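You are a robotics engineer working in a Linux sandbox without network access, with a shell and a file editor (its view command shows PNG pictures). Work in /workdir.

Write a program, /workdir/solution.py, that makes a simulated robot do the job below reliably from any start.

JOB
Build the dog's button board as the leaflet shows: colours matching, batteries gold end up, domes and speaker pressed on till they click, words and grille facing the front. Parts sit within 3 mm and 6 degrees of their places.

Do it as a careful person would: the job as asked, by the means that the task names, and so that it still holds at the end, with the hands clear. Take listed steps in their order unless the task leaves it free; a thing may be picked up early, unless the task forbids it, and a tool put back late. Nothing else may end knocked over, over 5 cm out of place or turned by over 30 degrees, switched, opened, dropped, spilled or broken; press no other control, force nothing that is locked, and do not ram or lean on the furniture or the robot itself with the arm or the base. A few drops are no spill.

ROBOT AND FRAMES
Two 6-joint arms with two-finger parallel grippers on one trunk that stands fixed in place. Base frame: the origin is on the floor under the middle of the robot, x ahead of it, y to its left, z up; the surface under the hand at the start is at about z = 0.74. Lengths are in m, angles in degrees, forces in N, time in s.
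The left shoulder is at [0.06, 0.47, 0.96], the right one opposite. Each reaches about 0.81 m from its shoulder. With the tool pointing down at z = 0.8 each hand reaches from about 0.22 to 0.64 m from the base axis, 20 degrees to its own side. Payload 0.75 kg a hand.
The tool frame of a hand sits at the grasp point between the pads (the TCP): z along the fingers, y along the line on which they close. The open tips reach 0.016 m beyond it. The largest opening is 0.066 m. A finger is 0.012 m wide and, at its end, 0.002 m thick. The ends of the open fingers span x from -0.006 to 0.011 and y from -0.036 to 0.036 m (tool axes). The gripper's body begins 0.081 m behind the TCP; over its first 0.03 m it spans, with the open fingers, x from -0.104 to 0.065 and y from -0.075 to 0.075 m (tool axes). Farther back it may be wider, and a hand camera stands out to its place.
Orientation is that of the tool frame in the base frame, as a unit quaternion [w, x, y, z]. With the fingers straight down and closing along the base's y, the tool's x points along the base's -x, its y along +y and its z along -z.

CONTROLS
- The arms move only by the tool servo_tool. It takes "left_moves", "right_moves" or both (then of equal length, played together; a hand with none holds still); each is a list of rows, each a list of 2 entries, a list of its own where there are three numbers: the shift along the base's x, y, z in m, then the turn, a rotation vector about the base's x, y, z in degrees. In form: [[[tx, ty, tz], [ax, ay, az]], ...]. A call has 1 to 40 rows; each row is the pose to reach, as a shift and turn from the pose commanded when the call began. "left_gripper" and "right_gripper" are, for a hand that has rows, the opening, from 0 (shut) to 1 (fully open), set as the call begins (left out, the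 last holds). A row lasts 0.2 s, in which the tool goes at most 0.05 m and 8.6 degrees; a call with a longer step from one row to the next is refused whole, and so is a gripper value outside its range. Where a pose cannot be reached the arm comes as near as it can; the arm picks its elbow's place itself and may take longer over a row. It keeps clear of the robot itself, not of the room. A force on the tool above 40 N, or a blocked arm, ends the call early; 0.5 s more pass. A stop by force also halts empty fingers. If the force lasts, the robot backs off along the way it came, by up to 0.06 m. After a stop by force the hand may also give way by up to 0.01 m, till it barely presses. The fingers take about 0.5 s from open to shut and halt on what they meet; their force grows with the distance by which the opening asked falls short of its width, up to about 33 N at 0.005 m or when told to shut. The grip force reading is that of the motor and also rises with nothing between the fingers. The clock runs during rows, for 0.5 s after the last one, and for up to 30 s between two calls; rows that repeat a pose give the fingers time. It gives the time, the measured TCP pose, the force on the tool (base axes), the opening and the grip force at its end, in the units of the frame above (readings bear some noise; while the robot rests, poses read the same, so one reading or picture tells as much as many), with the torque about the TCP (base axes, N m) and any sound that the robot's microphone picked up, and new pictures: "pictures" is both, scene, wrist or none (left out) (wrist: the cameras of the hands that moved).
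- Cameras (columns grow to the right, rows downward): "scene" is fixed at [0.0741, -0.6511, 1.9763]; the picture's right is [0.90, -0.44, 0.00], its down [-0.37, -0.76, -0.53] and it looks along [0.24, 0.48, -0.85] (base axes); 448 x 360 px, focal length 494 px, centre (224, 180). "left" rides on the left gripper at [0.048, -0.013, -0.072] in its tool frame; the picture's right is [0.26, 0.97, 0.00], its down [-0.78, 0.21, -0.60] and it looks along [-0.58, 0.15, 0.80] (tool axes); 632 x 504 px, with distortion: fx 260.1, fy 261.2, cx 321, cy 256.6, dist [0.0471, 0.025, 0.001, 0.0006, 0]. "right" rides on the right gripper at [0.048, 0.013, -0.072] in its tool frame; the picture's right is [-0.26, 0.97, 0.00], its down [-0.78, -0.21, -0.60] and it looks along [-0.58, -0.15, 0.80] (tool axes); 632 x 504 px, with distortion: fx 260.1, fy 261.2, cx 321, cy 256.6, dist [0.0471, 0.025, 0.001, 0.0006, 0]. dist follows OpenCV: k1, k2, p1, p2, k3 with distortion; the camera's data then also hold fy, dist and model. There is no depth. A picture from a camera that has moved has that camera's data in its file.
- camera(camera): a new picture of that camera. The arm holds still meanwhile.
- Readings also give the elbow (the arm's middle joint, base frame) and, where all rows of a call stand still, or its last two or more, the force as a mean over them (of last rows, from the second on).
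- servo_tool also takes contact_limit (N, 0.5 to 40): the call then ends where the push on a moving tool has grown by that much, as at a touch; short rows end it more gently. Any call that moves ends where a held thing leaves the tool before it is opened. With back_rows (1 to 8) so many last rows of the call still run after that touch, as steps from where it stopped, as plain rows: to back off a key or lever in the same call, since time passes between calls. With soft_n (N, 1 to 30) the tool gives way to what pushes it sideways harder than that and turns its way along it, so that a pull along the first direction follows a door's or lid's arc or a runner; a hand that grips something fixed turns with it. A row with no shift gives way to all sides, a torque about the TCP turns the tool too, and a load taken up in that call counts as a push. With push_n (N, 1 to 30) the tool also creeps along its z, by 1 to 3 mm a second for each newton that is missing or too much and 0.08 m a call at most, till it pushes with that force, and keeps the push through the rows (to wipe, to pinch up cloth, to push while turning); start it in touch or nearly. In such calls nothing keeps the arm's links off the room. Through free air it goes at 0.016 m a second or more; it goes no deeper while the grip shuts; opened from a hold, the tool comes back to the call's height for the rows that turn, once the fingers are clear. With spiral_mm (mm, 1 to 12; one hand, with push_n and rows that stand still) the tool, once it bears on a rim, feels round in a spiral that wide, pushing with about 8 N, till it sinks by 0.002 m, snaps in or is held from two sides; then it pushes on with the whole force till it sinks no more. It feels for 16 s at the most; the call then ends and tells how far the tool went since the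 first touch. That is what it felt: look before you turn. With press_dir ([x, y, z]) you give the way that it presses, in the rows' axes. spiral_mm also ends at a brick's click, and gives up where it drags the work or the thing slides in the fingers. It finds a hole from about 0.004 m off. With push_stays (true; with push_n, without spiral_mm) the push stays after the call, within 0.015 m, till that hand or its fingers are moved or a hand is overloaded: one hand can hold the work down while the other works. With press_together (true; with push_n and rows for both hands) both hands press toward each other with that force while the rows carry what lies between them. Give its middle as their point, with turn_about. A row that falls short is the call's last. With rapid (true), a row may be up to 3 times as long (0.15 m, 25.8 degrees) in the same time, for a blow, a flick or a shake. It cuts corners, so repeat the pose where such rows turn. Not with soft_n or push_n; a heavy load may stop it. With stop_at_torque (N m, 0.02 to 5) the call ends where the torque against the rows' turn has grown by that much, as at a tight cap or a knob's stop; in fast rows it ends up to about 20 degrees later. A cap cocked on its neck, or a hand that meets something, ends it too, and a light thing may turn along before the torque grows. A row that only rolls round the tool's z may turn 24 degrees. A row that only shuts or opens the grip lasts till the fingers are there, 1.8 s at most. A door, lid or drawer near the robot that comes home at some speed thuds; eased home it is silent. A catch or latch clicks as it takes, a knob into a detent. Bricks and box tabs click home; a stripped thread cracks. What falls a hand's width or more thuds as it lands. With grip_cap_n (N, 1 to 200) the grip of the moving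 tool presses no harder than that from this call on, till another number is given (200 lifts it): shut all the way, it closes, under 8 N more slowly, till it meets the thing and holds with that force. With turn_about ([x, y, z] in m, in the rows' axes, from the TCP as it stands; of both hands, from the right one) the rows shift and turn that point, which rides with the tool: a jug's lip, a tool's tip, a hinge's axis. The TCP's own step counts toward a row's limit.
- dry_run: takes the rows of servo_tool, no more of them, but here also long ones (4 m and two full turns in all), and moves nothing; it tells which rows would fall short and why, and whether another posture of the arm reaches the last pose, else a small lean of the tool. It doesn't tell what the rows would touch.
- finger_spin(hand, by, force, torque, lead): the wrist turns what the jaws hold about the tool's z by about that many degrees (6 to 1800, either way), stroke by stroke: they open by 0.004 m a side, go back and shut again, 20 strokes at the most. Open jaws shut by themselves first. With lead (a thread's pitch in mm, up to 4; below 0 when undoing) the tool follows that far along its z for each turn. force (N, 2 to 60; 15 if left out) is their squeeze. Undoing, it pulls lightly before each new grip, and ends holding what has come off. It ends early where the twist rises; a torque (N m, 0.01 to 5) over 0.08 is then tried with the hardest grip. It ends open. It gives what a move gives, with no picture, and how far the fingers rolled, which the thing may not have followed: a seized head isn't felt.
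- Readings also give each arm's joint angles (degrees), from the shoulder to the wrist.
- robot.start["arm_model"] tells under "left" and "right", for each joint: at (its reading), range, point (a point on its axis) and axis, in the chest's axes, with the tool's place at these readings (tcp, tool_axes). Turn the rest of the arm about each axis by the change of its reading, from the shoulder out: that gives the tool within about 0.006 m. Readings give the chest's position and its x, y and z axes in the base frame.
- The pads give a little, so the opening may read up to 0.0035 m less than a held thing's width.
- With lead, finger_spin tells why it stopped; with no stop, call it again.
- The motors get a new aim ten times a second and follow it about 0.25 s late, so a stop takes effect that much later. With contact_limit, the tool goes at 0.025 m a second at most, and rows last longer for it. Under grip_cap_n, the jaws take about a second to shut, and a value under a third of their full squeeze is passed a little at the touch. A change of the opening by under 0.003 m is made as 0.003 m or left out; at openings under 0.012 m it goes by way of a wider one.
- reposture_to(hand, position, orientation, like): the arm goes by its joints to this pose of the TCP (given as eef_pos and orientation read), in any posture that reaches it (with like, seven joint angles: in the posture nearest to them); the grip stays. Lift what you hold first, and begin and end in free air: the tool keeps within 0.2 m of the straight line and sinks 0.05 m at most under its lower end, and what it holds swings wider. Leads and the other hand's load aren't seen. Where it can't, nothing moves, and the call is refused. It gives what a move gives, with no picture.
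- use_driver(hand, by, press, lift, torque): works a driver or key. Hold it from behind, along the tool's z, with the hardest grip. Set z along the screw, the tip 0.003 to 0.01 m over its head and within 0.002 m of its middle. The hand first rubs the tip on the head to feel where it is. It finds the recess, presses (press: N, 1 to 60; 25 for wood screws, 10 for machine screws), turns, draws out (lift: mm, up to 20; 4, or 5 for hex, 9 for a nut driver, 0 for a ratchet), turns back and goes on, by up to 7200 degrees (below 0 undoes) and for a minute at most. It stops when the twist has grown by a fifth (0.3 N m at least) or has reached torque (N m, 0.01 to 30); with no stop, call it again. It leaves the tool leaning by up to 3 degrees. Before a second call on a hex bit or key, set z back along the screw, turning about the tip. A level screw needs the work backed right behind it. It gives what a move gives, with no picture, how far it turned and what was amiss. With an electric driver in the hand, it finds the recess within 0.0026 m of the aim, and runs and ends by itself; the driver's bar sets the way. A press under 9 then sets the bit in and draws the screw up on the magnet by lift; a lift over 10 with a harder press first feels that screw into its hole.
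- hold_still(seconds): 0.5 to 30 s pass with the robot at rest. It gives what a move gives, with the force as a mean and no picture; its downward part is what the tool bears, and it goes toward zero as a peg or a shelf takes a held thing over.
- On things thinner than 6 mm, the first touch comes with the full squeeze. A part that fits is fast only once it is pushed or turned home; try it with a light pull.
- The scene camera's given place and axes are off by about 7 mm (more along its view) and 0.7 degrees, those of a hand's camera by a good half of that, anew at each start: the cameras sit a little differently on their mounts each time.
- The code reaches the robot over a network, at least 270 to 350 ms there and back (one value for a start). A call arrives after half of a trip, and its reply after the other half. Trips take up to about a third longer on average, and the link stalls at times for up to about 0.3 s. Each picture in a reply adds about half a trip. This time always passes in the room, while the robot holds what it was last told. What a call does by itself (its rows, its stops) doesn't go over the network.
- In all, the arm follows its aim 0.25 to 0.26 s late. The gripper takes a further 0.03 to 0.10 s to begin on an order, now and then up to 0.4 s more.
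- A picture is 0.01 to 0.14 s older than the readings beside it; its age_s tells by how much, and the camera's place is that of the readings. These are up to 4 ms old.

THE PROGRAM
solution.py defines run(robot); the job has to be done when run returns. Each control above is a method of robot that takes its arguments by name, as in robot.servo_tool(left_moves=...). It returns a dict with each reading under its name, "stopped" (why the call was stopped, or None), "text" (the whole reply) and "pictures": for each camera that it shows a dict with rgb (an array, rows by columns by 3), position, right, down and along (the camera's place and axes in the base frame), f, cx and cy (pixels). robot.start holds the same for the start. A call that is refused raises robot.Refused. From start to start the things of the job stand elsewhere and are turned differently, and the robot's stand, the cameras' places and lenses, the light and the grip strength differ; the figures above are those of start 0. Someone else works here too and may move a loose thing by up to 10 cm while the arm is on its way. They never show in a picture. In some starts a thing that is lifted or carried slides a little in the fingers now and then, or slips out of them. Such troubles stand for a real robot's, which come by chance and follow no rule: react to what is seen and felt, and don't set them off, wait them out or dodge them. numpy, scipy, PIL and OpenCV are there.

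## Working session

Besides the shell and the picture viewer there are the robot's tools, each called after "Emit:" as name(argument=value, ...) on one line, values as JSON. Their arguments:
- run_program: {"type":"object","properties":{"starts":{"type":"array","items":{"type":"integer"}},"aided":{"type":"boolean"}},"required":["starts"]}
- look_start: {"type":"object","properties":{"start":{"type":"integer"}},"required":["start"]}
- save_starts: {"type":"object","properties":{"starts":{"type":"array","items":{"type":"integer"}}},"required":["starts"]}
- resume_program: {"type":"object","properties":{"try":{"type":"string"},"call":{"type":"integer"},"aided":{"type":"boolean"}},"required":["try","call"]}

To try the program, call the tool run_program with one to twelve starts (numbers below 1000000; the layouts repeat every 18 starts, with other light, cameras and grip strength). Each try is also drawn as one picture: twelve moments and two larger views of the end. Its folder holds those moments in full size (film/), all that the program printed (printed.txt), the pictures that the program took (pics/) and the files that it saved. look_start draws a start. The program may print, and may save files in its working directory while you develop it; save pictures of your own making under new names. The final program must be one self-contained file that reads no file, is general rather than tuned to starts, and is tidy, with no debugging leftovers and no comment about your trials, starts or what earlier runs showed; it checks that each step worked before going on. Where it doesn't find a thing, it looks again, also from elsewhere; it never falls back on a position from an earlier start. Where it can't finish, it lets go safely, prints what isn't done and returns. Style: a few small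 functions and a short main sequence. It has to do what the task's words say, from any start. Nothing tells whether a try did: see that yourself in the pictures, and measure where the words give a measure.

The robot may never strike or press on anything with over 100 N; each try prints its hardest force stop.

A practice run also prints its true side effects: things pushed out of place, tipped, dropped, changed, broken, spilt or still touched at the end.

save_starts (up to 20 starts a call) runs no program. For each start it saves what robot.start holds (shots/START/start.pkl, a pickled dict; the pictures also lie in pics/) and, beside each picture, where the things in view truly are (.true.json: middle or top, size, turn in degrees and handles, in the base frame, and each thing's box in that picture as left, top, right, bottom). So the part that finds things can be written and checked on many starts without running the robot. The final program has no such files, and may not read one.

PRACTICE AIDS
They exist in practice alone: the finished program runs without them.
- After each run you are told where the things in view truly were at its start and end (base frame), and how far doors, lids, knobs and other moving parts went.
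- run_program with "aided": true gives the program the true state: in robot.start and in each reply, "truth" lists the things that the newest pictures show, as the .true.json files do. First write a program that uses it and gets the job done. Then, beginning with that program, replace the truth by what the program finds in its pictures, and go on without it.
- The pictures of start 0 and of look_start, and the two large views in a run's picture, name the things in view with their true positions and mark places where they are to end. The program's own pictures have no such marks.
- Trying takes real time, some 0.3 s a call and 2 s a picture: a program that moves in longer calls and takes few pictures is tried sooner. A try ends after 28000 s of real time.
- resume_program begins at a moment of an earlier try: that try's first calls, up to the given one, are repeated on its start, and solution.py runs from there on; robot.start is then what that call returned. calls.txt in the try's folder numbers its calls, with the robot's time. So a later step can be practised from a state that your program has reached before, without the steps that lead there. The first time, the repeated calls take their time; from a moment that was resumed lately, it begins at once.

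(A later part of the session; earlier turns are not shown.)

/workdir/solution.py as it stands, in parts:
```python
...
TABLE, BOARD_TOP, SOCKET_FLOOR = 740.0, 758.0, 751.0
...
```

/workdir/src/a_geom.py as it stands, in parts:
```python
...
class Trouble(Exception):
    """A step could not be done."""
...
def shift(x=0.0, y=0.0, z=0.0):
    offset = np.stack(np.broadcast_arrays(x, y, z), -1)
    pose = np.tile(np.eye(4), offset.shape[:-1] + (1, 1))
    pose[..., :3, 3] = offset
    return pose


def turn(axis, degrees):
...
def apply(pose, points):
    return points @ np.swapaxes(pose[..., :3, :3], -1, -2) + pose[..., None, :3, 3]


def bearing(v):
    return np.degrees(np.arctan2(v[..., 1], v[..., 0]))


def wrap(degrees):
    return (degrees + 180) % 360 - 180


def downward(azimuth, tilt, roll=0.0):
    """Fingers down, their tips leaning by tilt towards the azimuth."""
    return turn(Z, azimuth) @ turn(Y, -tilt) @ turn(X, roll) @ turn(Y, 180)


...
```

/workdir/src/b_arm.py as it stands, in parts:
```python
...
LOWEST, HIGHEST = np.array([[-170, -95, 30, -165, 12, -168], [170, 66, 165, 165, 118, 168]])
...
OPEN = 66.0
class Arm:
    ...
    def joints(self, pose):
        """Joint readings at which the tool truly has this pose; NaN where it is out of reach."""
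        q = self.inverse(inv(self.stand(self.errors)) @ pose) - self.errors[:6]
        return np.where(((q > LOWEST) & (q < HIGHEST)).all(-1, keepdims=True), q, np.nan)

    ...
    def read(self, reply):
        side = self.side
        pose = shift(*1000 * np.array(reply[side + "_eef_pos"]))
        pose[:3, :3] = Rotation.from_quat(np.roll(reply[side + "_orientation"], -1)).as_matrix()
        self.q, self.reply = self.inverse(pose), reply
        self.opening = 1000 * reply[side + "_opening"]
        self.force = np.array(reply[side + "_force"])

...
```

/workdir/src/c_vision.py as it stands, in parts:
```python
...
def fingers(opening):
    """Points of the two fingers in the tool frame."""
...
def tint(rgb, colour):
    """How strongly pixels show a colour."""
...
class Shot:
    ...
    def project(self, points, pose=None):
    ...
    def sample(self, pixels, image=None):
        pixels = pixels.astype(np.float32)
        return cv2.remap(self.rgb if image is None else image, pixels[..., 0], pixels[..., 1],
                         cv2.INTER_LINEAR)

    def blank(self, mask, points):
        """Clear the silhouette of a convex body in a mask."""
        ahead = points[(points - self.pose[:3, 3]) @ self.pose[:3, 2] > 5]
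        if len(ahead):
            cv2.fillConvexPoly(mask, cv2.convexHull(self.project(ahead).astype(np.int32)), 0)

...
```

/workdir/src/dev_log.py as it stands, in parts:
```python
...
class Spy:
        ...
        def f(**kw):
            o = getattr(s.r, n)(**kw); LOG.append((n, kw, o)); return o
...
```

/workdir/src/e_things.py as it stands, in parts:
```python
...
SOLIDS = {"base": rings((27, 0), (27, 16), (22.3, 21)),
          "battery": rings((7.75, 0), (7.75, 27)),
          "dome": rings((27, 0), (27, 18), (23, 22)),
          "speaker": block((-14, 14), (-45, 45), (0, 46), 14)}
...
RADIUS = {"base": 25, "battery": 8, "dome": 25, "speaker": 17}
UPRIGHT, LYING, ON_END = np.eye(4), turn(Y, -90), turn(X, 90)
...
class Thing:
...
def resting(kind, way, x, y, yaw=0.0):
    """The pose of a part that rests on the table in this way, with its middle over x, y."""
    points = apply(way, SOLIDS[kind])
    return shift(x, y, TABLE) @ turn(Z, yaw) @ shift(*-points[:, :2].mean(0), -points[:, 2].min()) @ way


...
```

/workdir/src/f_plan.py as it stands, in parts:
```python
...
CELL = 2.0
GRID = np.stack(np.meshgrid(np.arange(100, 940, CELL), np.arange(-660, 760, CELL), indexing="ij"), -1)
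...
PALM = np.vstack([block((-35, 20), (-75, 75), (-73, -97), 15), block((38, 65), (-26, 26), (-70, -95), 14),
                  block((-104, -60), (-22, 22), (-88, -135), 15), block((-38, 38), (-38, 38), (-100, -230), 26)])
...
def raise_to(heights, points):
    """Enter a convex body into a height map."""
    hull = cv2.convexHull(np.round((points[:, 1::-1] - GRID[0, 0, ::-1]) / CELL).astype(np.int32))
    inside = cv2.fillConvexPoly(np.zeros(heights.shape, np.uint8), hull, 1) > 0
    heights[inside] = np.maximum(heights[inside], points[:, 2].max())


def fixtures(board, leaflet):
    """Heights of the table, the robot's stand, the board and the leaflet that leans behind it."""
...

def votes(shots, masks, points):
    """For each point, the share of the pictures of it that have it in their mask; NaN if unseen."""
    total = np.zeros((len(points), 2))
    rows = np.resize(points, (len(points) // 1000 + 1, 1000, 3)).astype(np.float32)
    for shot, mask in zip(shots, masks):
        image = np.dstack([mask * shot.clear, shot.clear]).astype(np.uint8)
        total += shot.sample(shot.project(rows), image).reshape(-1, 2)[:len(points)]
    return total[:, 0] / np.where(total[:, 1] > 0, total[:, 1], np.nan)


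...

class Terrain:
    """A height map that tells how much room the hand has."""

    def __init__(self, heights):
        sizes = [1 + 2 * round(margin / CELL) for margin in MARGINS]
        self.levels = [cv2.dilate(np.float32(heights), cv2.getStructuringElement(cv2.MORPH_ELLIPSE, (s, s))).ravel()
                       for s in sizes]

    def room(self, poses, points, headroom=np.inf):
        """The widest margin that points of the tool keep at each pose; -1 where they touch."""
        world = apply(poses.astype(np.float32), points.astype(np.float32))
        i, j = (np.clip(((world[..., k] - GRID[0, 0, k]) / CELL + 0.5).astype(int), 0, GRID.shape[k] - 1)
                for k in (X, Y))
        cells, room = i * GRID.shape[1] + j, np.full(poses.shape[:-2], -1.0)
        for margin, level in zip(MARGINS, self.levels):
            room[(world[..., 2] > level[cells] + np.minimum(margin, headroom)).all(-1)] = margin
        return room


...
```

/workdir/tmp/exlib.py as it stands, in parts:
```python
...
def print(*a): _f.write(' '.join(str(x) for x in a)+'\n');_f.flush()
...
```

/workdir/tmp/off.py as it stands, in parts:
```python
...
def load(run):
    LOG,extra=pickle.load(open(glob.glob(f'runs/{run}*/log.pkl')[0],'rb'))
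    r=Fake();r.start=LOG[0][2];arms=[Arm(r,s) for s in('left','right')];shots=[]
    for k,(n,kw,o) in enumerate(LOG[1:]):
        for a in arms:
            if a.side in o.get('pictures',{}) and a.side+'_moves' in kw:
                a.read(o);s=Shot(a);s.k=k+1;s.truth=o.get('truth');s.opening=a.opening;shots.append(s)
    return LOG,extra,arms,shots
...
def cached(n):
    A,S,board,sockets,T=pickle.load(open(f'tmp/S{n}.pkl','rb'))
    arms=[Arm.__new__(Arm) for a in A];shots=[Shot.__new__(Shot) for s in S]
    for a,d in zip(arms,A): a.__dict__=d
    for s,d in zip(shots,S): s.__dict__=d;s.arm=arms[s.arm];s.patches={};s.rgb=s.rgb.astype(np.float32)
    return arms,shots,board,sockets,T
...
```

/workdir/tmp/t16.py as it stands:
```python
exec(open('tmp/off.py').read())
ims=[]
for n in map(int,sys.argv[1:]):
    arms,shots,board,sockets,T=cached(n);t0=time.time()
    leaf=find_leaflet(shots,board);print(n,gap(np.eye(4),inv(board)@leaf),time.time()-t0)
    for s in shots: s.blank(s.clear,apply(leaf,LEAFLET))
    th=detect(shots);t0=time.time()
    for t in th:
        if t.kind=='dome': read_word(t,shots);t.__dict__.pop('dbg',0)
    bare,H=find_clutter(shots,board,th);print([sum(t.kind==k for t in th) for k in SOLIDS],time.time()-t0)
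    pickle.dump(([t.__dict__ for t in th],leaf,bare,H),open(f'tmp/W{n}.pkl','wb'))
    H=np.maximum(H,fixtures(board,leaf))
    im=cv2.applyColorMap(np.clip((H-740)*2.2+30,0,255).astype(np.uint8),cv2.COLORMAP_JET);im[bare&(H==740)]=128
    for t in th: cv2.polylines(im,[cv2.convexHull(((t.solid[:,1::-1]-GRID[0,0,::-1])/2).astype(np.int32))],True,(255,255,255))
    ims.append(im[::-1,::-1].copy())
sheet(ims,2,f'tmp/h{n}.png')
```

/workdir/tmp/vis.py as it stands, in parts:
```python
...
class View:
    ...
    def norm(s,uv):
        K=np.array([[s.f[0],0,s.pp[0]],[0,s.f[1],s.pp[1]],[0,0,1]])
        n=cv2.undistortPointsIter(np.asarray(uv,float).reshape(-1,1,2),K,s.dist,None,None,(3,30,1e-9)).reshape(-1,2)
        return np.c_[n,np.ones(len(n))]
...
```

View /workdir/tmp/a.png

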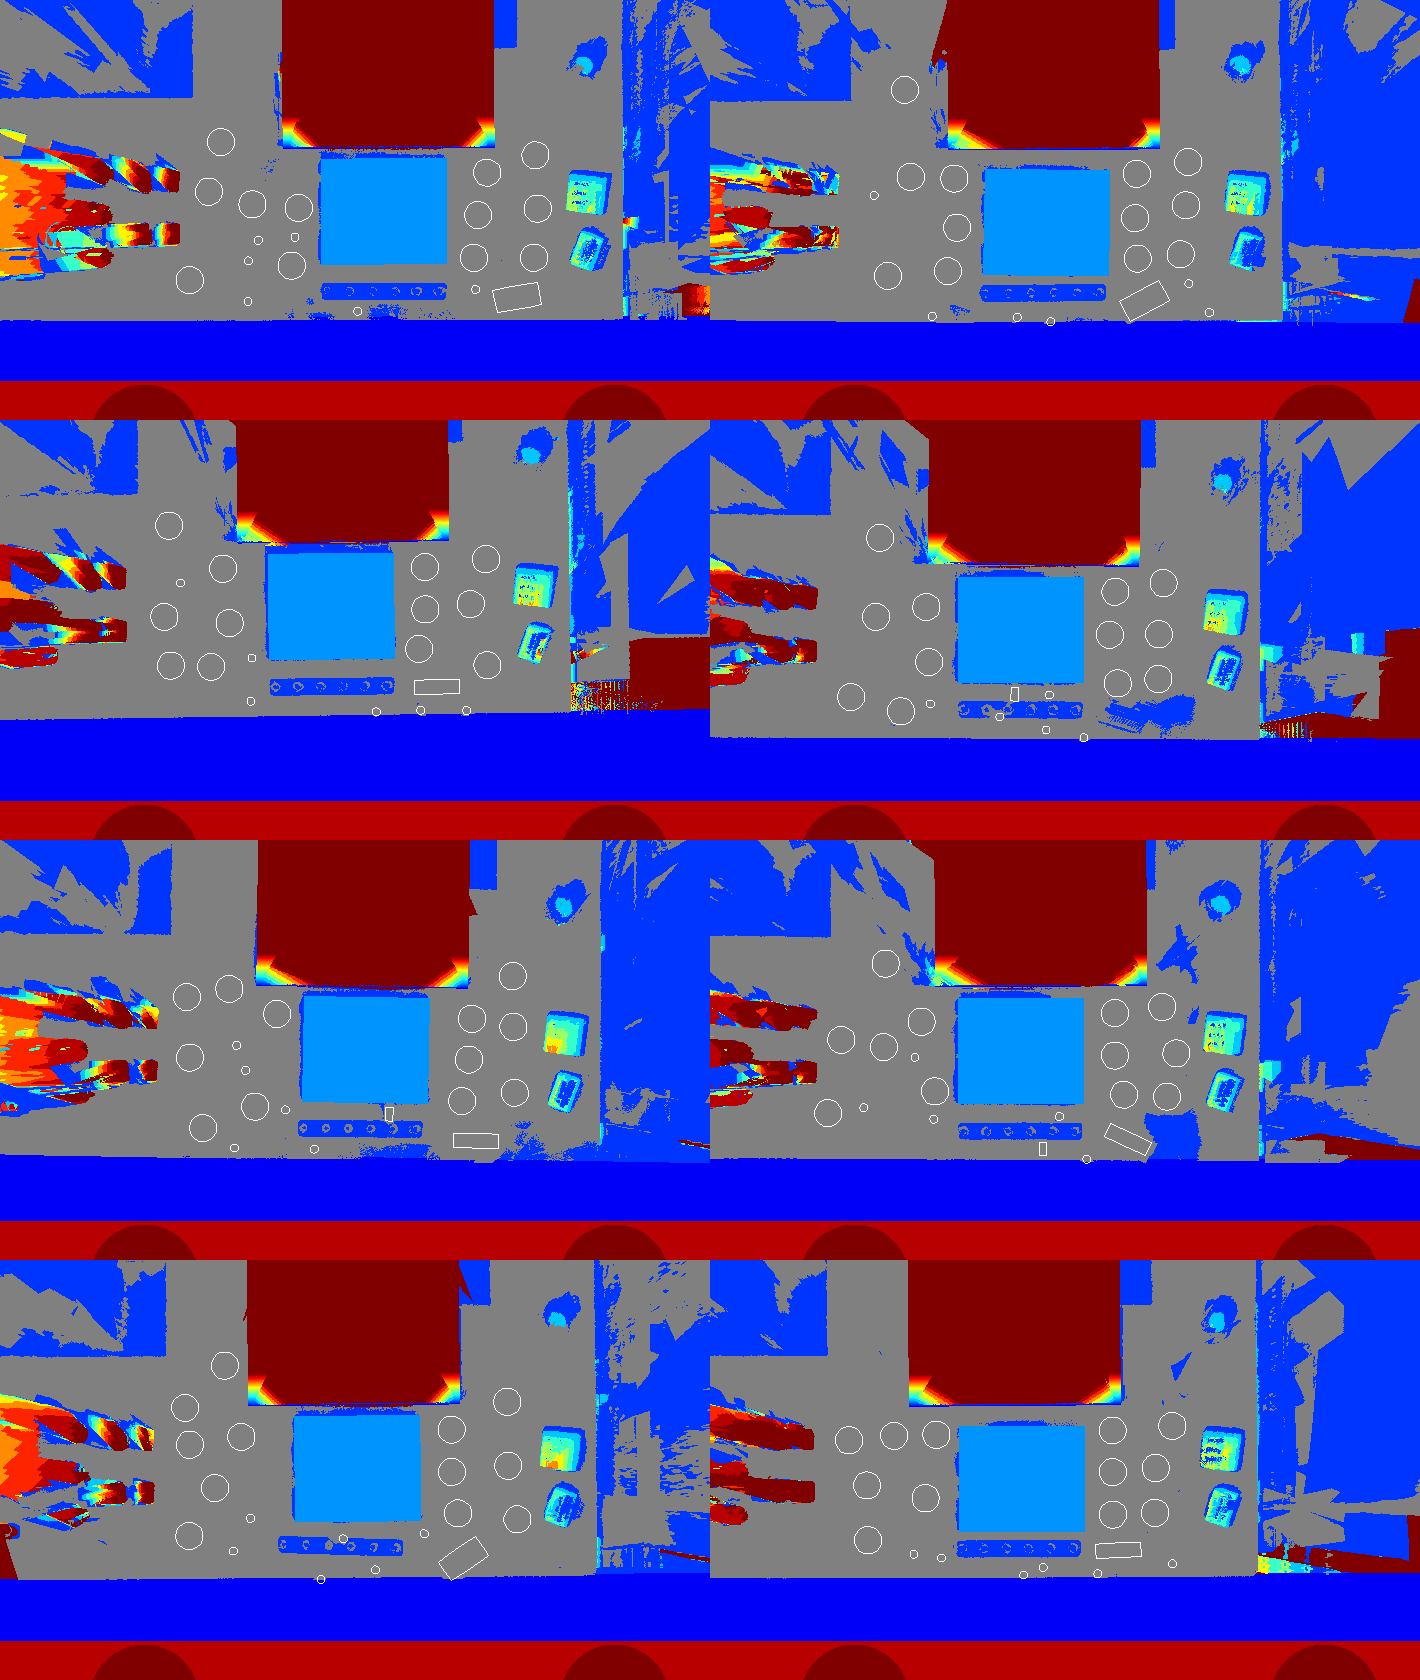

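```bash
cd /workdir && python3 - <<'E'
p='src/f_plan.py';s=open(p).read()
a=s.index('def votes');b=s.index('class Terrain')
s=s[:a]+'''def average(shots, images, points):
    """For each point, the mean of the images at its pixels; NaN where no picture shows it."""
    total = np.zeros((len(points), 2))
    rows = np.resize(points, (len(points) // 1000 + 1, 1000, 3))
    for shot, image in zip(shots, images):
        image = np.dstack([image * shot.clear, shot.clear]).astype(np.float32)
        total += shot.sample(shot.project(rows), image).reshape(-1, 2)[:len(points)]
    return total[:, 0] / np.where(total[:, 1] > 0.5, total[:, 1], np.nan)


def find_leaflet(shots, board):
    """The pose of the leaflet's foot, from its white edge behind the board."""
    xs, ys = np.arange(104, 220), np.arange(-300, 301, 4)
    points = apply(board, np.array(list(product(xs, ys, [0]))))
    light = average(shots, [tint(shot.rgb, "white") for shot in shots], points).reshape(len(xs), -1)
    edge = light[4:] > 1.15 * light[:-4]
    fronts = xs[2 + (edge & (light[4:] > 1.1)).argmax(0)]
    left, right = (np.median(fronts[abs(ys - y) < 70]) for y in (100, -100))
    foot = np.interp(ys, (-300, 300), (2 * right - left, 2 * left - right))
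    along = (edge & (abs(xs[2:-2, None] - foot) < 6)).any(0)
    cover = np.convolve(along, np.ones(103), "same")
    if cover.max() < 60:
        raise Trouble("the leaflet was not found")
    middle = np.median(ys[cover == cover.max()])
    return board @ shift((left + right) / 2, middle) @ turn(Z, np.degrees((right - left) / 200))


def find_clutter(shots, board, leaflet, things):
    """Where the table is bare, and the heights of what stands on it besides the parts."""
    greys, colours = [], []
    for shot in shots:
        light, coloured = shot.rgb.max(-1), np.ptp(shot.rgb, axis=-1) > 0.27 * shot.rgb.max(-1)
        odd, coloured = np.uint8(coloured | (light < 0.6) | (light > 1.35)), np.uint8(coloured)
        for thing, mask in product(things, (odd, coloured)):
            shot.blank(mask, 1.15 * (thing.solid - thing.middle) + thing.middle)
        shot.blank(coloured, apply(board, BOARD))
        greys.append(1 - odd)
        colours.append(coloured)
    cells, heights = np.dstack([GRID, np.full(GRID.shape[:2], TABLE)]), fixtures(board, leaflet)
    grey = average(shots, greys, cells.reshape(-1, 3)).reshape(heights.shape) > 0.4
    bare = cv2.medianBlur(np.uint8(grey), 5) > 0
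    across, along = np.moveaxis(apply(inv(board), cells)[..., :2], -1, 0)
    edge = next(x for x in range(-150, -400, -2) if bare[(abs(across - x) < 2) & (abs(along) < 300)].mean() < 0.2)
    solid = ~bare & (across > edge + 4) & (heights == TABLE)
    clutter = TABLE + 7 * solid
    for height in range(12, 130, 12):
        solid[solid] = ~(average(shots, colours, cells[solid] + [0, 0, height]) < 0.7)
        clutter[cv2.dilate(np.uint8(solid), None, iterations=height // 40) > 0] = TABLE + height + 12
    patches = cv2.connectedComponents(np.uint8(bare & (across > edge) & (heights == TABLE)), connectivity=4)[1]
    beside = patches[(np.hypot(across, along) < 250) & (patches > 0)]
    return np.isin(patches, beside), clutter


'''+s[b:]
open(p,'w').write(s)
E
sed -i 's/find_clutter(shots,board,th)/find_clutter(shots,board,leaf,th)/' tmp/t16.py
cat > src/g_moves.py <<'E'
# ---------------------------------------------------------------- choosing grips

PAD = shift(-2.5, 0, -13)       # the tool, from the middle of the fingertips
GRIP_HEIGHT = {"base": 12.5, "battery": 21.0, "dome": 10.0}
WAYS = {"base": [UPRIGHT], "dome": [UPRIGHT], "battery": [UPRIGHT],
        "speaker": [UPRIGHT, ON_END, inv(ON_END)]}


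@dataclass
class Move:
    arm: Arm
    grip: np.ndarray        # the tool's pose in the part's frame
    width: float
    target: np.ndarray      # the part's pose where it is let go
    final: bool
    cost: float


def grips(kind):
    """Poses of the tool in a part's frame, and the part's width between the fingers."""
    if kind != "speaker":
        tilts = range(-150, 151, 5) if kind == "battery" else range(-30, 51, 5)
        azimuth, tilt = np.array(list(product(range(0, 360, 10), tilts))).T
        poses = shift(z=GRIP_HEIGHT[kind]) @ downward(azimuth, tilt) @ PAD
        return poses, np.full(len(poses), np.ptp(SOLIDS[kind][:, 0]))
    offset, azimuth, tilt = np.array(list(product((-30, -15, 0, 15, 30), (90, -90), range(-180, 180, 5)))).T
    across_faces = shift(0, offset, 27) @ downward(azimuth, tilt) @ PAD
    across_height = shift(0, offset, 23) @ turn(Y, 90) @ downward(azimuth, tilt) @ PAD
    return np.concatenate([across_faces, across_height]), np.repeat([28.0, 46.0], len(offset))


def jaws(width):
    """How far to open for a part of this width."""
    return min(width + 14, OPEN)


def efforts(arms, terrain, places, poses, widths):
    """How awkward each grip is for each arm with the part at each place; inf where it can't be."""
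    costs = np.full((len(places), len(arms), len(poses)), np.inf)
    upwards = np.einsum("pi,gij->pgj", places[:, 2, :3], poses[:, :3, :3])
    for (a, arm), width in product(enumerate(arms), set(widths)):
        p, g = np.nonzero((upwards[..., Z] < -0.45) & (abs(upwards[..., Y]) < 0.22) & (widths == width))
        tools = places[p] @ poses[g]
        q = arm.joints(tools)
        fine = (q[:, 2] > LOWEST[2] + 2) & (abs(q[:, 5]) < 160)
        p, g, q, tools = p[fine], g[fine], q[fine], tools[fine]
        palm = terrain.room(tools, PALM)
        tips = terrain.room(tools, np.vstack(fingers(jaws(width))), headroom=0.5)
        cost = (np.clip(48 - q[:, 2], 0, None) / 10 + 3 * (1 + tools[:, 2, 2]) + abs(q[:, 5]) / 300
                + 8 / (palm + 3) + 6 / (tips + 3) + abs(poses[g] @ inv(PAD))[:, 1, 3] / 100)
        costs[p, a, g] = np.where((palm >= 5) & (tips >= 2), cost, np.inf)
    return costs


def free_spots(bare, heights, size, arms):
    """Places with room for a part: between the arms first, then nearer to either."""
    room = CELL * cv2.distanceTransform(np.uint8(bare & (heights <= TABLE)), cv2.DIST_L2, 5)
    reach = np.array([norm(GRID - arm.shoulder[:2], axis=-1) for arm in arms])
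    spots = []
    for distance in [reach.max(0)] * 5 + [abs(reach[0] - 480), abs(reach[1] - 480)] * 2:
        merit = np.where(room > size + 6, 3 * np.minimum(room, size + 20) - distance, -np.inf)
        if merit.max() > -np.inf:
            spots.append(GRID.reshape(-1, 2)[merit.argmax()])
            room[norm(GRID - spots[-1], axis=-1) < 40] = 0
    return spots


def plan(bench, thing, goals, extra=0.0, relay=True):
    """The next move on a part's cheapest way to one of the goals, by way of the table if need be."""
    poses, widths = grips(thing.kind)
    terrain = bench.terrain(thing)
    picking = efforts(bench.arms, terrain, thing.pose[None], poses, widths)[0]
    onward = efforts(bench.arms, bench.terrain(thing, *bench.seats(thing)), goals, poses, widths)
    onward += np.reshape(extra, (-1, 1, 1))
    places = goals
    if relay and (picking + onward).min() > 8:
        ways = WAYS[thing.kind][:1 if thing.upright else None]
        spots = free_spots(bench.bare, terrain.heights, 48 if thing.kind == "speaker" else RADIUS[thing.kind] + 2, bench.arms)
        yaws = range(0, 360, 10) if thing.kind in ("dome", "speaker") else range(0, 360, 90)
        rests = np.array([resting(thing.kind, way, *spot, yaw) for way, spot, yaw in product(ways, spots, yaws)])
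        staging, direct = efforts(bench.arms, terrain, rests, poses, widths), onward
        for _ in range(3):
            to_go = 3 + (staging + onward.min(0)).min((1, 2), keepdims=True)
            onward = np.concatenate([direct, staging + to_go])
        places = np.concatenate([goals, rests])
    total = picking + onward
    p, a, g = np.unravel_index(total.argmin(), total.shape)
    return Move(bench.arms[a], poses[g], widths[g], places[p], p < len(goals), total[p, a, g])


E
python3 - <<'E'
p='/workdir/src/f_plan.py';s=open(p).read()
s=s.replace('''    def __init__(self, heights):
''','''    def __init__(self, heights):
        self.heights = heights
''')
open(p,'w').write(s)
E
export OMP_NUM_THREADS=1; (python3 tmp/t16.py 0 2 4 7 > tmp/o1.txt & python3 tmp/t16.py 10 12 13 1 9 17 > tmp/o2.txt; wait); cat tmp/o1.txt tmp/o2.txt
```

```text
0 [129.   0.   0.   0.   0.   0.] 0.43496012687683105
[6, 6, 6, 1] 2.831975221633911
2 [147.   14.    0.    0.    0.    1.1] 0.37851977348327637
[6, 6, 6, 1] 2.5386030673980713
4 [131.   6.   0.   0.   0.   0.] 0.37142252922058105
[6, 6, 6, 1] 2.7020397186279297
7 [131.5   4.    0.    0.    0.   -0.3] 0.37839746475219727
[6, 6, 6, 0] 2.825991630554199
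10 [128.5  10.    0.    0.    0.    0.3] 0.44274163246154785
[6, 6, 6, 1] 2.8346681594848633
12 [131.   4.   0.   0.   0.  -0.] 0.3996164798736572
[6, 6, 6, 1] 2.7021586894989014
13 [130.   0.   0.   0.   0.  -0.] 0.3673884868621826
[6, 6, 6, 1] 2.6464993953704834
1 [148.5  10.    0.    0.    0.    0.3] 0.36641860008239746
[6, 6, 6, 1] 2.518214464187622
9 [130.5   0.    0.    0.    0.   -0.3] 0.36127424240112305
[6, 6, 6, 1] 2.6560516357421875
17 [129.   0.   0.   0.   0.  -0.] 0.3957505226135254
[6, 6, 6, 1] 2.506453514099121
```

```bash
cd /workdir && python3 - <<'E'
p='src/g_moves.py';s=open(p).read()
a=s.index('def efforts');b=s.index('def free_spots')
s=s[:a]+'''def effort(arm, terrain, tools, width):
    """How awkward each pose of the tool is for an arm; inf where it is out of reach or touches."""
    q, costs = arm.joints(tools), np.full(len(tools), np.inf)
    reachable = np.flatnonzero((q[:, 2] > LOWEST[2] + 2) & (abs(q[:, 5]) < 160))
    for k in np.array_split(reachable, 1 + len(reachable) // 2000):
        palm = terrain.room(tools[k], PALM)
        k, palm = k[palm >= 5], palm[palm >= 5]
        tips = terrain.room(tools[k], np.vstack(fingers(jaws(width))), headroom=0.5)
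        stretch, lean = np.clip(48 - q[k, 2], 0, None) / 10, 3 * (1 + tools[k, 2, 2])
        costs[k] = np.where(tips >= 2, stretch + lean + abs(q[k, 5]) / 300 + 8 / (palm + 3) + 6 / (tips + 3), np.inf)
    return costs


def efforts(arms, terrain, places, poses, widths):
    """The effort for each place of a part, each arm and each grip."""
    costs = np.full((len(places), len(arms), len(poses)), np.inf)
    upwards = np.einsum("pi,gij->pgj", places[:, 2, :3], poses[:, :3, :3])
    for width in set(widths):
        p, g = np.nonzero((upwards[..., Z] < -0.45) & (abs(upwards[..., Y]) < 0.22) & (widths == width))
        tools = places[p] @ poses[g]
        keys = (tools.reshape(-1, 16) @ np.sqrt(np.arange(2, 18))).round(6)
        _, first, same = np.unique(keys, return_index=True, return_inverse=True)
        for a, arm in enumerate(arms):
            costs[p, a, g] = effort(arm, terrain, tools[first], width)[same]
    return costs + abs(poses @ inv(PAD))[:, 1, 3] / 100


'''+s[b:]
s=s.replace("efforts(bench.arms, bench.terrain(thing, *bench.seats(thing)), goals, poses, widths)","efforts(bench.arms, terrain, goals, poses, widths)")
s=s.replace('''yaws = range(0, 360, 10) if thing.kind in ("dome", "speaker") else range(0, 360, 90)''','''yaws = range(0, 360, 20 if thing.kind == "speaker" else 10)''')
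s=s.replace("(90, -90), range(-180, 180, 5)","(90, -90), range(-180, 180, 10)")
open(p,'w').write(s)
E
cat > tmp/t17.py <<'E'
exec(open('tmp/off.py').read())
class B:
    def terrain(s,*w):
        H=s.heights.copy()
        for t in s.things:
            if t not in w: raise_to(H,t.solid)
        return Terrain(H)
SEAT={'base':0,'battery':6,'dome':16}
def goals(b,t):
    if t.kind=='speaker':
        L=np.array([0,4,7,10,12]);return b.board@shift(78.15-14,0,14)@turn(Y,-L)@shift(14),(L>0)+L/4
    S=[b.sockets[t.colour]] if t.kind!='battery' else [s for s in b.sockets.values() if not any(o.kind=='battery' and o.fitted and norm((o.pose[:3,3]-apply(b.board,s)[0])[:2])<10 for o in b.things)]
    Y_=[0] if t.kind=='dome' else range(0,360,10)
    return np.array([b.board@shift(*s)@shift(z=SEAT[t.kind]+3)@turn(Z,y) for s in S for y in Y_]),0
def desc(a,T):
    q=a.joints(T);az=bearing(-T[:3,1]);az=bearing(T[:3,1])-90
    tilt=np.degrees(np.arctan2(T[:2,2]@[np.cos(np.radians(az)),np.sin(np.radians(az))],-T[2,2]))
    return f'({T[0,3]:.0f},{T[1,3]:.0f}) az{wrap(az):.0f} t{tilt:.0f} J3 {q[2]:.0f}'
for n in map(int,sys.argv[1:]):
    b=B();b.arms,shots,b.board,b.sockets,T=cached(n);del shots
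    th,leaf,b.bare,H=pickle.load(open(f'tmp/W{n}.pkl','rb'));b.things=[Thing(**t) for t in th];b.heights=np.maximum(H,fixtures(b.board,leaf))
    print('==',n);t00=time.time();cnt=0
    for kind in SOLIDS:
        cur=None
        for it in range(16):
            loose=[t for t in b.things if t.kind==kind and not t.fitted]
            if not loose: break
            t0=time.time()
            ms=[(plan(b,t,*goals(b,t),relay=False),t) for t in loose];m,t=min(ms,key=lambda e:e[0].cost)
            if m.cost>8:
                ms=[(plan(b,t,*goals(b,t)),t) for t in loose];m,t=min(ms,key=lambda e:e[0].cost)
            if m.cost==np.inf: print('STUCK',[(str(t),t.middle) for t in loose]);break
            cnt+=1
            if m.cost>5 or not m.final or kind=='speaker':print(str(t).ljust(14),m.arm.side[0],desc(m.arm,t.pose@m.grip),'->',desc(m.arm,m.target@m.grip),'FINAL' if m.final else 'stage',round(m.cost,1),f'{time.time()-t0:.1f}s',m.target[2,:3] if kind=='speaker' else '')
            t.pose=shift(z=-3*m.final)@m.target;t.fitted=m.final
    print('moves',cnt,time.time()-t00)
E
export OMP_NUM_THREADS=1; (python3 tmp/t17.py 0 2 4 7 > tmp/o1.txt 2>&1 & python3 tmp/t17.py 10 12 13 > tmp/o2.txt 2>&1; wait); cat tmp/o1.txt tmp/o2.txt
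```

```text
== 0
blue base      l (655,318) az-10 t15 J3 55 -> (345,163) az-50 t15 J3 116 stage 7.7 0.3s 
red dome       r (427,-307) az32 t0 J3 109 -> (348,-178) az50 t0 J3 106 stage 8.4 0.2s 
white speaker  r (343,-264) az100 t-40 J3 103 -> (496,-271) az-60 t50 J3 83 stage 16.1 0.6s [ 0. -1.  0.]
white speaker  r (487,-286) az-150 t-50 J3 129 -> (587,-45) az90 t40 J3 43 FINAL 9.2 0.6s [0.2 0.  1. ]
moves 22 4.5646562576293945
== 2
green dome     r (529,-190) az92 t0 J3 62 -> (410,-84) az50 t0 J3 73 stage 7.7 0.6s 
red dome       r (431,-179) az100 t0 J3 89 -> (410,-84) az50 t0 J3 73 stage 7.8 0.4s 
yellow dome    r (615,-197) az56 t15 J3 48 -> (407,-87) az50 t15 J3 91 stage 8.1 0.2s 
white speaker  r (357,-143) az118 t50 J3 103 -> (394,-106) az-180 t-40 J3 104 stage 12.4 0.6s [0. 1. 0.]
white speaker  l (404,-96) az-90 t40 J3 58 -> (572,96) az89 t-50 J3 56 FINAL 4.3 0.0s [0. 0. 1.]
moves 23 4.961438179016113
== 4
blue dome      r (483,-77) az60 t5 J3 56 -> (513,-201) az30 t5 J3 77 stage 9.5 1.0s 
orange dome    r (557,-97) az56 t45 J3 82 -> (504,89) az71 t45 J3 43 FINAL 5.5 0.1s 
STUCK [('yellow dome', array([ 661.6, -211.8,  751. ])), ('green dome', array([ 571.8, -181.5,  751. ])), ('red dome', array([ 449.5, -215. ,  751. ]))]
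STUCK [('white speaker', array([ 406.3, -114.2,  763. ]))]
moves 16 4.591450452804565
== 7
STUCK [('gold battery', array([391.7, 150.6, 747.7]))]
green dome     r (511,-135) az87 t0 J3 56 -> (418,-34) az40 t0 J3 55 stage 6.9 0.4s 
yellow dome    r (612,-148) az27 t20 J3 51 -> (415,-38) az50 t20 J3 84 stage 7.1 0.2s 
moves 19 3.690171003341675
== 10
STUCK [('gold battery', array([391.6, -18.2, 747.7]))]
green dome     r (568,-266) az23 t0 J3 61 -> (482,-144) az50 t0 J3 68 stage 8.2 0.4s 
STUCK [('red dome', array([ 434.5, -269.6,  751. ]))]
white speaker  r (338,-189) az89 t0 J3 109 -> (408,-166) az-50 t0 J3 91 stage 13.1 0.2s [0. 0. 1.]
white speaker  l (383,-136) az-50 t40 J3 54 -> (591,62) az-91 t40 J3 45 FINAL 8.0 0.0s [0.2 0.  1. ]
moves 19 4.0709099769592285
== 12
green dome     r (514,-171) az54 t0 J3 64 -> (420,-34) az50 t0 J3 54 stage 6.9 0.6s 
red dome       r (429,-153) az29 t0 J3 85 -> (420,-34) az40 t0 J3 54 stage 6.9 0.4s 
yellow dome    r (604,-145) az22 t20 J3 53 -> (457,-38) az50 t20 J3 74 stage 7.3 0.2s 
STUCK [('white speaker', array([341. , -75.6, 763. ]))]
moves 21 4.414322376251221
== 13
green dome     r (529,-254) az75 t0 J3 75 -> (344,-78) az40 t0 J3 86 stage 6.8 0.4s 
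red dome       r (420,-271) az104 t-5 J3 105 -> (345,-78) az40 t-5 J3 80 stage 6.8 0.2s 
white speaker  r (346,-172) az125 t40 J3 107 -> (364,-142) az-120 t-50 J3 132 stage 14.6 0.5s [0. 1. 0.]
white speaker  l (357,-124) az150 t-50 J3 64 -> (597,80) az-90 t40 J3 41 FINAL 7.7 0.0s [0.1 0.  1. ]
moves 22 4.0121588706970215
```

```bash
cd /workdir && python3 - <<'E'
s=open('tmp/t17.py').read()
s=s.replace("""print('STUCK',[(str(t),t.middle) for t in loose]);break""","""
                print('STUCK',[(str(t),t.middle) for t in loose])
                t=loose[0];P,W=grips(t.kind);te=b.terrain(t);f=lambda pl:np.isfinite(efforts(b.arms,te,pl,P,W)).sum(2)
                print(' pick',f(t.pose[None]),'goal',f(goals(b,t)[0]).max(0))
                for sp in free_spots(b.bare,te.heights,48 if t.kind=='speaker' else RADIUS[t.kind]+2,b.arms): print('  ',sp,f(resting(t.kind,UPRIGHT,*sp)[None]))
                break""")
open('tmp/t17.py','w').write(s)
E
python3 tmp/t17.py 4 10 12 | grep -A11 STUCK
```

```text
STUCK [('yellow dome', array([ 661.6, -211.8,  751. ])), ('green dome', array([ 571.8, -181.5,  751. ])), ('red dome', array([ 449.5, -215. ,  751. ]))]
 pick [[ 0 20]] goal [94  0]
   [468. -78.] [[  0 127]]
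   [508. -78.] [[  0 172]]
   [ 470. -118.] [[  0 140]]
   [548. -78.] [[  0 100]]
   [ 510. -118.] [[  0 292]]
   [536. 408.] [[315   0]]
   [ 520. -242.] [[ 0 93]]
   [516. 320.] [[482   0]]
   [ 492. -154.] [[  0 320]]
STUCK [('white speaker', array([ 406.3, -114.2,  763. ]))]
 pick [[26 87]] goal [0 0]
   [418. -96.] [[27 78]]
   [458. -98.] [[ 3 66]]
   [498. -98.] [[ 0 57]]
   [ 410. -136.] [[13 92]]
   [538. -94.] [[ 0 46]]
   [536. 408.] [[65  0]]
   [ 476. -134.] [[ 0 66]]
   [516. 320.] [[87  0]]
   [578. -92.] [[ 0 19]]
moves 16 4.712005615234375
--
STUCK [('gold battery', array([391.6, -18.2, 747.7]))]
 pick [[ 8 11]] goal [ 31 183]
   [328.  20.] [[464 385]]
   [322.  60.] [[516 276]]
   [392. -20.] [[299 423]]
   [394.  20.] [[325 215]]
   [ 348. -114.] [[107 371]]
   [478. 234.] [[580   0]]
   [ 500. -278.] [[  0 414]]
   [536. 408.] [[110   0]]
   [ 478. -232.] [[  0 472]]
green dome     r (568,-266) az23 t0 J3 61 -> (482,-144) az50 t0 J3 68 stage 8.2 0.5s 
STUCK [('red dome', array([ 434.5, -269.6,  751. ]))]
 pick [[  0 361]] goal [202   0]
   [ 398. -140.] [[  0 233]]
   [ 440. -144.] [[  0 405]]
   [ 400. -180.] [[  0 201]]
   [348. 206.] [[491   0]]
   [ 480. -146.] [[  0 396]]
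   [478. 234.] [[475   0]]
   [ 478. -234.] [[  0 425]]
   [516. 320.] [[425   0]]
   [ 500. -278.] [[  0 265]]
white speaker  r (338,-189) az89 t0 J3 109 -> (408,-166) az-50 t0 J3 91 stage 13.1 0.2s [0. 0. 1.]
--
STUCK [('white speaker', array([341. , -75.6, 763. ]))]
 pick [[41 37]] goal [0 0]
   [362. -48.] [[53 79]]
   [402. -50.] [[35 71]]
   [442. -56.] [[15 66]]
   [482. -56.] [[ 4 59]]
   [456. -94.] [[ 3 66]]
   [540. 470.] [[68  0]]
   [ 458. -174.] [[ 0 69]]
   [536. 408.] [[83  0]]
   [ 456. -134.] [[ 1 65]]
moves 21 4.5657713413238525
```

```bash
cd /workdir && python3 - <<'E'
p='src/f_plan.py';s=open(p).read()
s=s.replace('''cells.reshape(-1, 3)).reshape(heights.shape) > 0.4
    bare = cv2.medianBlur(np.uint8(grey), 5) > 0''','''cells.reshape(-1, 3)).reshape(heights.shape)
    bare = cv2.medianBlur(np.uint8(grey > 0.4), 5) > 0''')
s=s.replace('''    clutter = TABLE + 7 * solid
''','''    clutter = TABLE + solid * np.where(np.isnan(grey), 120, 7)
''')
s=s.replace('''        solid[solid] = ~(average(shots, colours, cells[solid] + [0, 0, height]) < 0.7)
        clutter[cv2.dilate(np.uint8(solid), None, iterations=height // 40) > 0] = TABLE + height + 12''','''        solid[solid] = average(shots, colours, cells[solid] + [0, 0, height]) > 0.7
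        body = cv2.morphologyEx(np.uint8(solid), cv2.MORPH_OPEN, None)
        clutter = np.maximum(clutter, cv2.dilate(body, None, iterations=height // 30) * (TABLE + height + 12))''')
open(p,'w').write(s)
p='src/g_moves.py';s=open(p).read()
a=s.index('def free_spots');b=s.index('def plan')
s=s[:a]+'''def free_spots(bare, heights, size, arms):
    """Places with room for a part: many between the arms, and a few nearer to each."""
    room = CELL * cv2.distanceTransform(np.uint8(bare & (heights <= TABLE)), cv2.DIST_L2, 5)
    reach = np.array([norm(GRID - arm.shoulder[:2], axis=-1) for arm in arms])
    spots = []
    for distance in [reach.max(0)] * 14 + [abs(reach[0] - 480), abs(reach[1] - 480)] * 3:
        merit = np.where(room > size + 4, 2 * np.minimum(room, size + 14) - distance, -np.inf)
        if merit.max() > -np.inf:
            spots.append(GRID.reshape(-1, 2)[merit.argmax()])
            room[norm(GRID - spots[-1], axis=-1) < 22] = 0
    return spots


'''+s[b:]
s=s.replace('''GRIP_HEIGHT = {"base": 12.5, "battery": 21.0, "dome": 10.0}
WAYS = {"base": [UPRIGHT], "dome": [UPRIGHT], "battery": [UPRIGHT],''','''GRIP_HEIGHTS = {"base": [12.5], "battery": [21.0, 14.0], "dome": [10.0]}
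WAYS = {"base": [UPRIGHT], "dome": [UPRIGHT], "battery": [UPRIGHT, LYING],''')
s=s.replace('''        tilts = range(-150, 151, 5) if kind == "battery" else range(-30, 51, 5)
        azimuth, tilt = np.array(list(product(range(0, 360, 10), tilts))).T
        poses = shift(z=GRIP_HEIGHT[kind]) @ downward(azimuth, tilt) @ PAD''','''        tilts = range(-150, 151, 5) if kind == "battery" else range(-45, 51, 5)
        height, azimuth, tilt = np.array(list(product(GRIP_HEIGHTS[kind], range(0, 360, 10), tilts))).T
        poses = shift(z=height) @ downward(azimuth, tilt) @ PAD''')
s=s.replace('''    return costs + abs(poses @ inv(PAD))[:, 1, 3] / 100''','''    pads = (poses @ inv(PAD))[:, :3, 3]
    return costs + abs(pads[:, 1]) / 100 + (pads[:, 2].max() - pads[:, 2]) / 20''')
open(p,'w').write(s)
s=open('tmp/t17.py').read()
a=s.index("            ms=[(plan(b,t,*goals(b,t),relay=False)");b=s.index("            if m.cost==np.inf")
s=s[:a]+"            ms=[(plan(b,t,*goals(b,t)),t) for t in loose];m,t=max(ms,key=lambda e:(e[1] is cur,e[0].cost) if e[0].cost<np.inf else (-1,0));cur=t\n"+s[b:]
s=s.replace("for sp in free_spots","for sp in []and free_spots")
open('tmp/t17.py','w').write(s)
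E
export OMP_NUM_THREADS=1; (python3 tmp/t16.py 0 2 4 7 9 > tmp/o1.txt & python3 tmp/t16.py 10 12 13 1 17 > tmp/o2.txt; wait);  (python3 tmp/t17.py 0 2 4 7 9 > tmp/o1.txt 2>&1 & python3 tmp/t17.py 10 12 13 1 17 > tmp/o2.txt 2>&1; wait); cat tmp/o1.txt tmp/o2.txt
```

```text
== 0
red dome       r (427,-307) az32 t0 J3 109 -> (342,-170) az50 t0 J3 106 stage 8.1 0.7s 
white speaker  r (343,-264) az100 t-40 J3 103 -> (496,-271) az-60 t50 J3 83 stage 16.5 1.3s [ 0. -1.  0.]
white speaker  r (487,-286) az-150 t-50 J3 129 -> (587,-45) az90 t40 J3 43 FINAL 9.2 1.4s [0.2 0.  1. ]
moves 21 9.044338464736938
== 2
green dome     r (532,-191) az22 t0 J3 62 -> (362,-214) az40 t0 J3 110 stage 9.6 1.8s 
yellow dome    r (615,-197) az46 t15 J3 50 -> (379,-226) az30 t15 J3 121 stage 9.0 1.2s 
red dome       r (430,-179) az110 t0 J3 89 -> (419,-78) az60 t0 J3 68 stage 7.4 0.5s 
white speaker  r (342,-117) az118 t50 J3 103 -> (350,-167) az-140 t-40 J3 134 stage 11.6 1.5s [0. 1. 0.]
white speaker  l (351,-152) az-50 t40 J3 54 -> (572,96) az89 t-50 J3 56 FINAL 4.2 0.0s [0. 0. 1.]
moves 23 13.730193614959717
== 4
orange dome    r (559,-92) az36 t20 J3 57 -> (570,-93) az40 t20 J3 53 stage 9.0 2.0s 
yellow dome    r (659,-213) az32 t25 J3 52 -> (502,-74) az40 t25 J3 77 stage 9.7 1.4s 
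green dome     r (573,-181) az27 t5 J3 50 -> (483,-71) az50 t5 J3 54 stage 8.6 0.9s 
red dome       r (449,-214) az130 t5 J3 90 -> (483,-71) az50 t5 J3 54 stage 8.6 0.4s 
white speaker  r (406,-112) az92 t0 J3 80 -> (478,-94) az-50 t0 J3 55 stage 14.1 0.4s [0. 0. 1.]
white speaker  l (454,-66) az-50 t30 J3 55 -> (635,132) az-89 t31 J3 40 FINAL 9.0 0.4s [0.2 0.  1. ]
moves 24 14.48504376411438
== 7
STUCK [('gold battery', array([391.7, 150.6, 747.7]))]
 pick [[89  0]] goal [185  36]
yellow dome    r (612,-148) az27 t20 J3 51 -> (330,-12) az0 t20 J3 81 stage 7.1 1.0s 
green dome     r (514,-137) az27 t0 J3 55 -> (332,-10) az90 t0 J3 68 stage 6.9 0.5s 
moves 19 34.789756536483765
== 9
yellow dome    r (688,-192) az14 t35 J3 48 -> (389,-70) az0 t35 J3 93 stage 9.0 1.9s 
orange dome    r (557,-87) az40 t15 J3 47 -> (394,-71) az80 t15 J3 87 stage 7.6 1.4s 
green dome     r (597,-201) az36 t10 J3 53 -> (394,-70) az80 t10 J3 83 stage 7.3 0.9s 
red dome       r (485,-178) az120 t0 J3 74 -> (395,-68) az70 t0 J3 71 stage 7.0 0.5s 
STUCK [('white speaker', array([ 405.1, -157.9,  763. ]))]
 pick [[ 0 95]] goal [0 0]
moves 22 12.83539628982544
== 10
STUCK [('gold battery', array([391.6, -18.2, 747.7]))]
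 pick [[37 49]] goal [ 31 183]
green dome     r (568,-265) az53 t0 J3 62 -> (350,-114) az80 t0 J3 92 stage 7.7 1.1s 
red dome       r (433,-266) az118 t-5 J3 102 -> (351,-112) az80 t-5 J3 87 stage 7.5 0.6s 
white speaker  r (338,-189) az89 t0 J3 109 -> (384,-152) az-50 t0 J3 94 stage 13.3 0.5s [0. 0. 1.]
white speaker  l (360,-124) az-50 t30 J3 51 -> (590,60) az-91 t30 J3 37 FINAL 8.2 0.5s [0.2 0.  1. ]
moves 21 36.400354623794556
== 12
yellow dome    r (605,-145) az32 t15 J3 43 -> (388,-11) az70 t15 J3 75 stage 8.1 1.5s 
red dome       r (425,-153) az159 t0 J3 86 -> (388,-8) az80 t0 J3 53 stage 7.4 1.0s 
green dome     r (511,-171) az144 t0 J3 65 -> (388,-8) az80 t0 J3 53 stage 7.4 0.5s 
white speaker  r (342,-73) az66 t0 J3 85 -> (472,-92) az-50 t0 J3 57 stage 8.3 0.4s [0. 0. 1.]
white speaker  l (458,-75) az-50 t30 J3 48 -> (595,156) az-90 t30 J3 47 FINAL 3.3 0.0s [0. 0. 1.]
moves 23 11.114452362060547
== 13
red dome       r (420,-271) az104 t-5 J3 105 -> (343,-78) az40 t-5 J3 80 stage 6.8 1.1s 
green dome     r (529,-254) az75 t0 J3 75 -> (342,-78) az40 t0 J3 86 stage 6.8 0.6s 
white speaker  r (346,-172) az125 t40 J3 107 -> (360,-134) az-120 t-50 J3 131 stage 15.0 1.4s [0. 1. 0.]
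white speaker  l (353,-116) az150 t-50 J3 68 -> (597,80) az-90 t40 J3 41 FINAL 7.7 0.0s [0.1 0.  1. ]
moves 22 9.232402563095093
== 1
yellow dome    r (608,-165) az30 t15 J3 48 -> (345,-187) az50 t15 J3 120 stage 10.1 1.6s 
yellow dome    l (343,-179) az-70 t45 J3 52 -> (519,142) az-90 t45 J3 82 FINAL 5.2 1.0s 
green dome     r (525,-131) az35 t5 J3 57 -> (347,-185) az50 t5 J3 112 stage 9.9 1.0s 
green dome     l (343,-179) az-70 t45 J3 52 -> (444,219) az-120 t45 J3 89 FINAL 5.3 0.6s 
red dome       r (437,-129) az31 t0 J3 77 -> (366,-142) az80 t0 J3 95 stage 9.1 0.6s 
white speaker  l (360,-57) az-88 t10 J3 48 -> (536,408) az-10 t10 J3 97 stage 7.9 0.5s [0. 0. 1.]
white speaker  l (543,407) az-10 t-20 J3 59 -> (579,142) az90 t-20 J3 45 FINAL 3.0 0.0s [0. 0. 1.]
moves 23 11.154735803604126
== 17
white speaker  r (257,-130) az89 t-30 J3 86 -> (499,2) az-90 t-30 J3 49 FINAL 4.0 0.0s [0. 0. 1.]
moves 19 6.578518390655518
```

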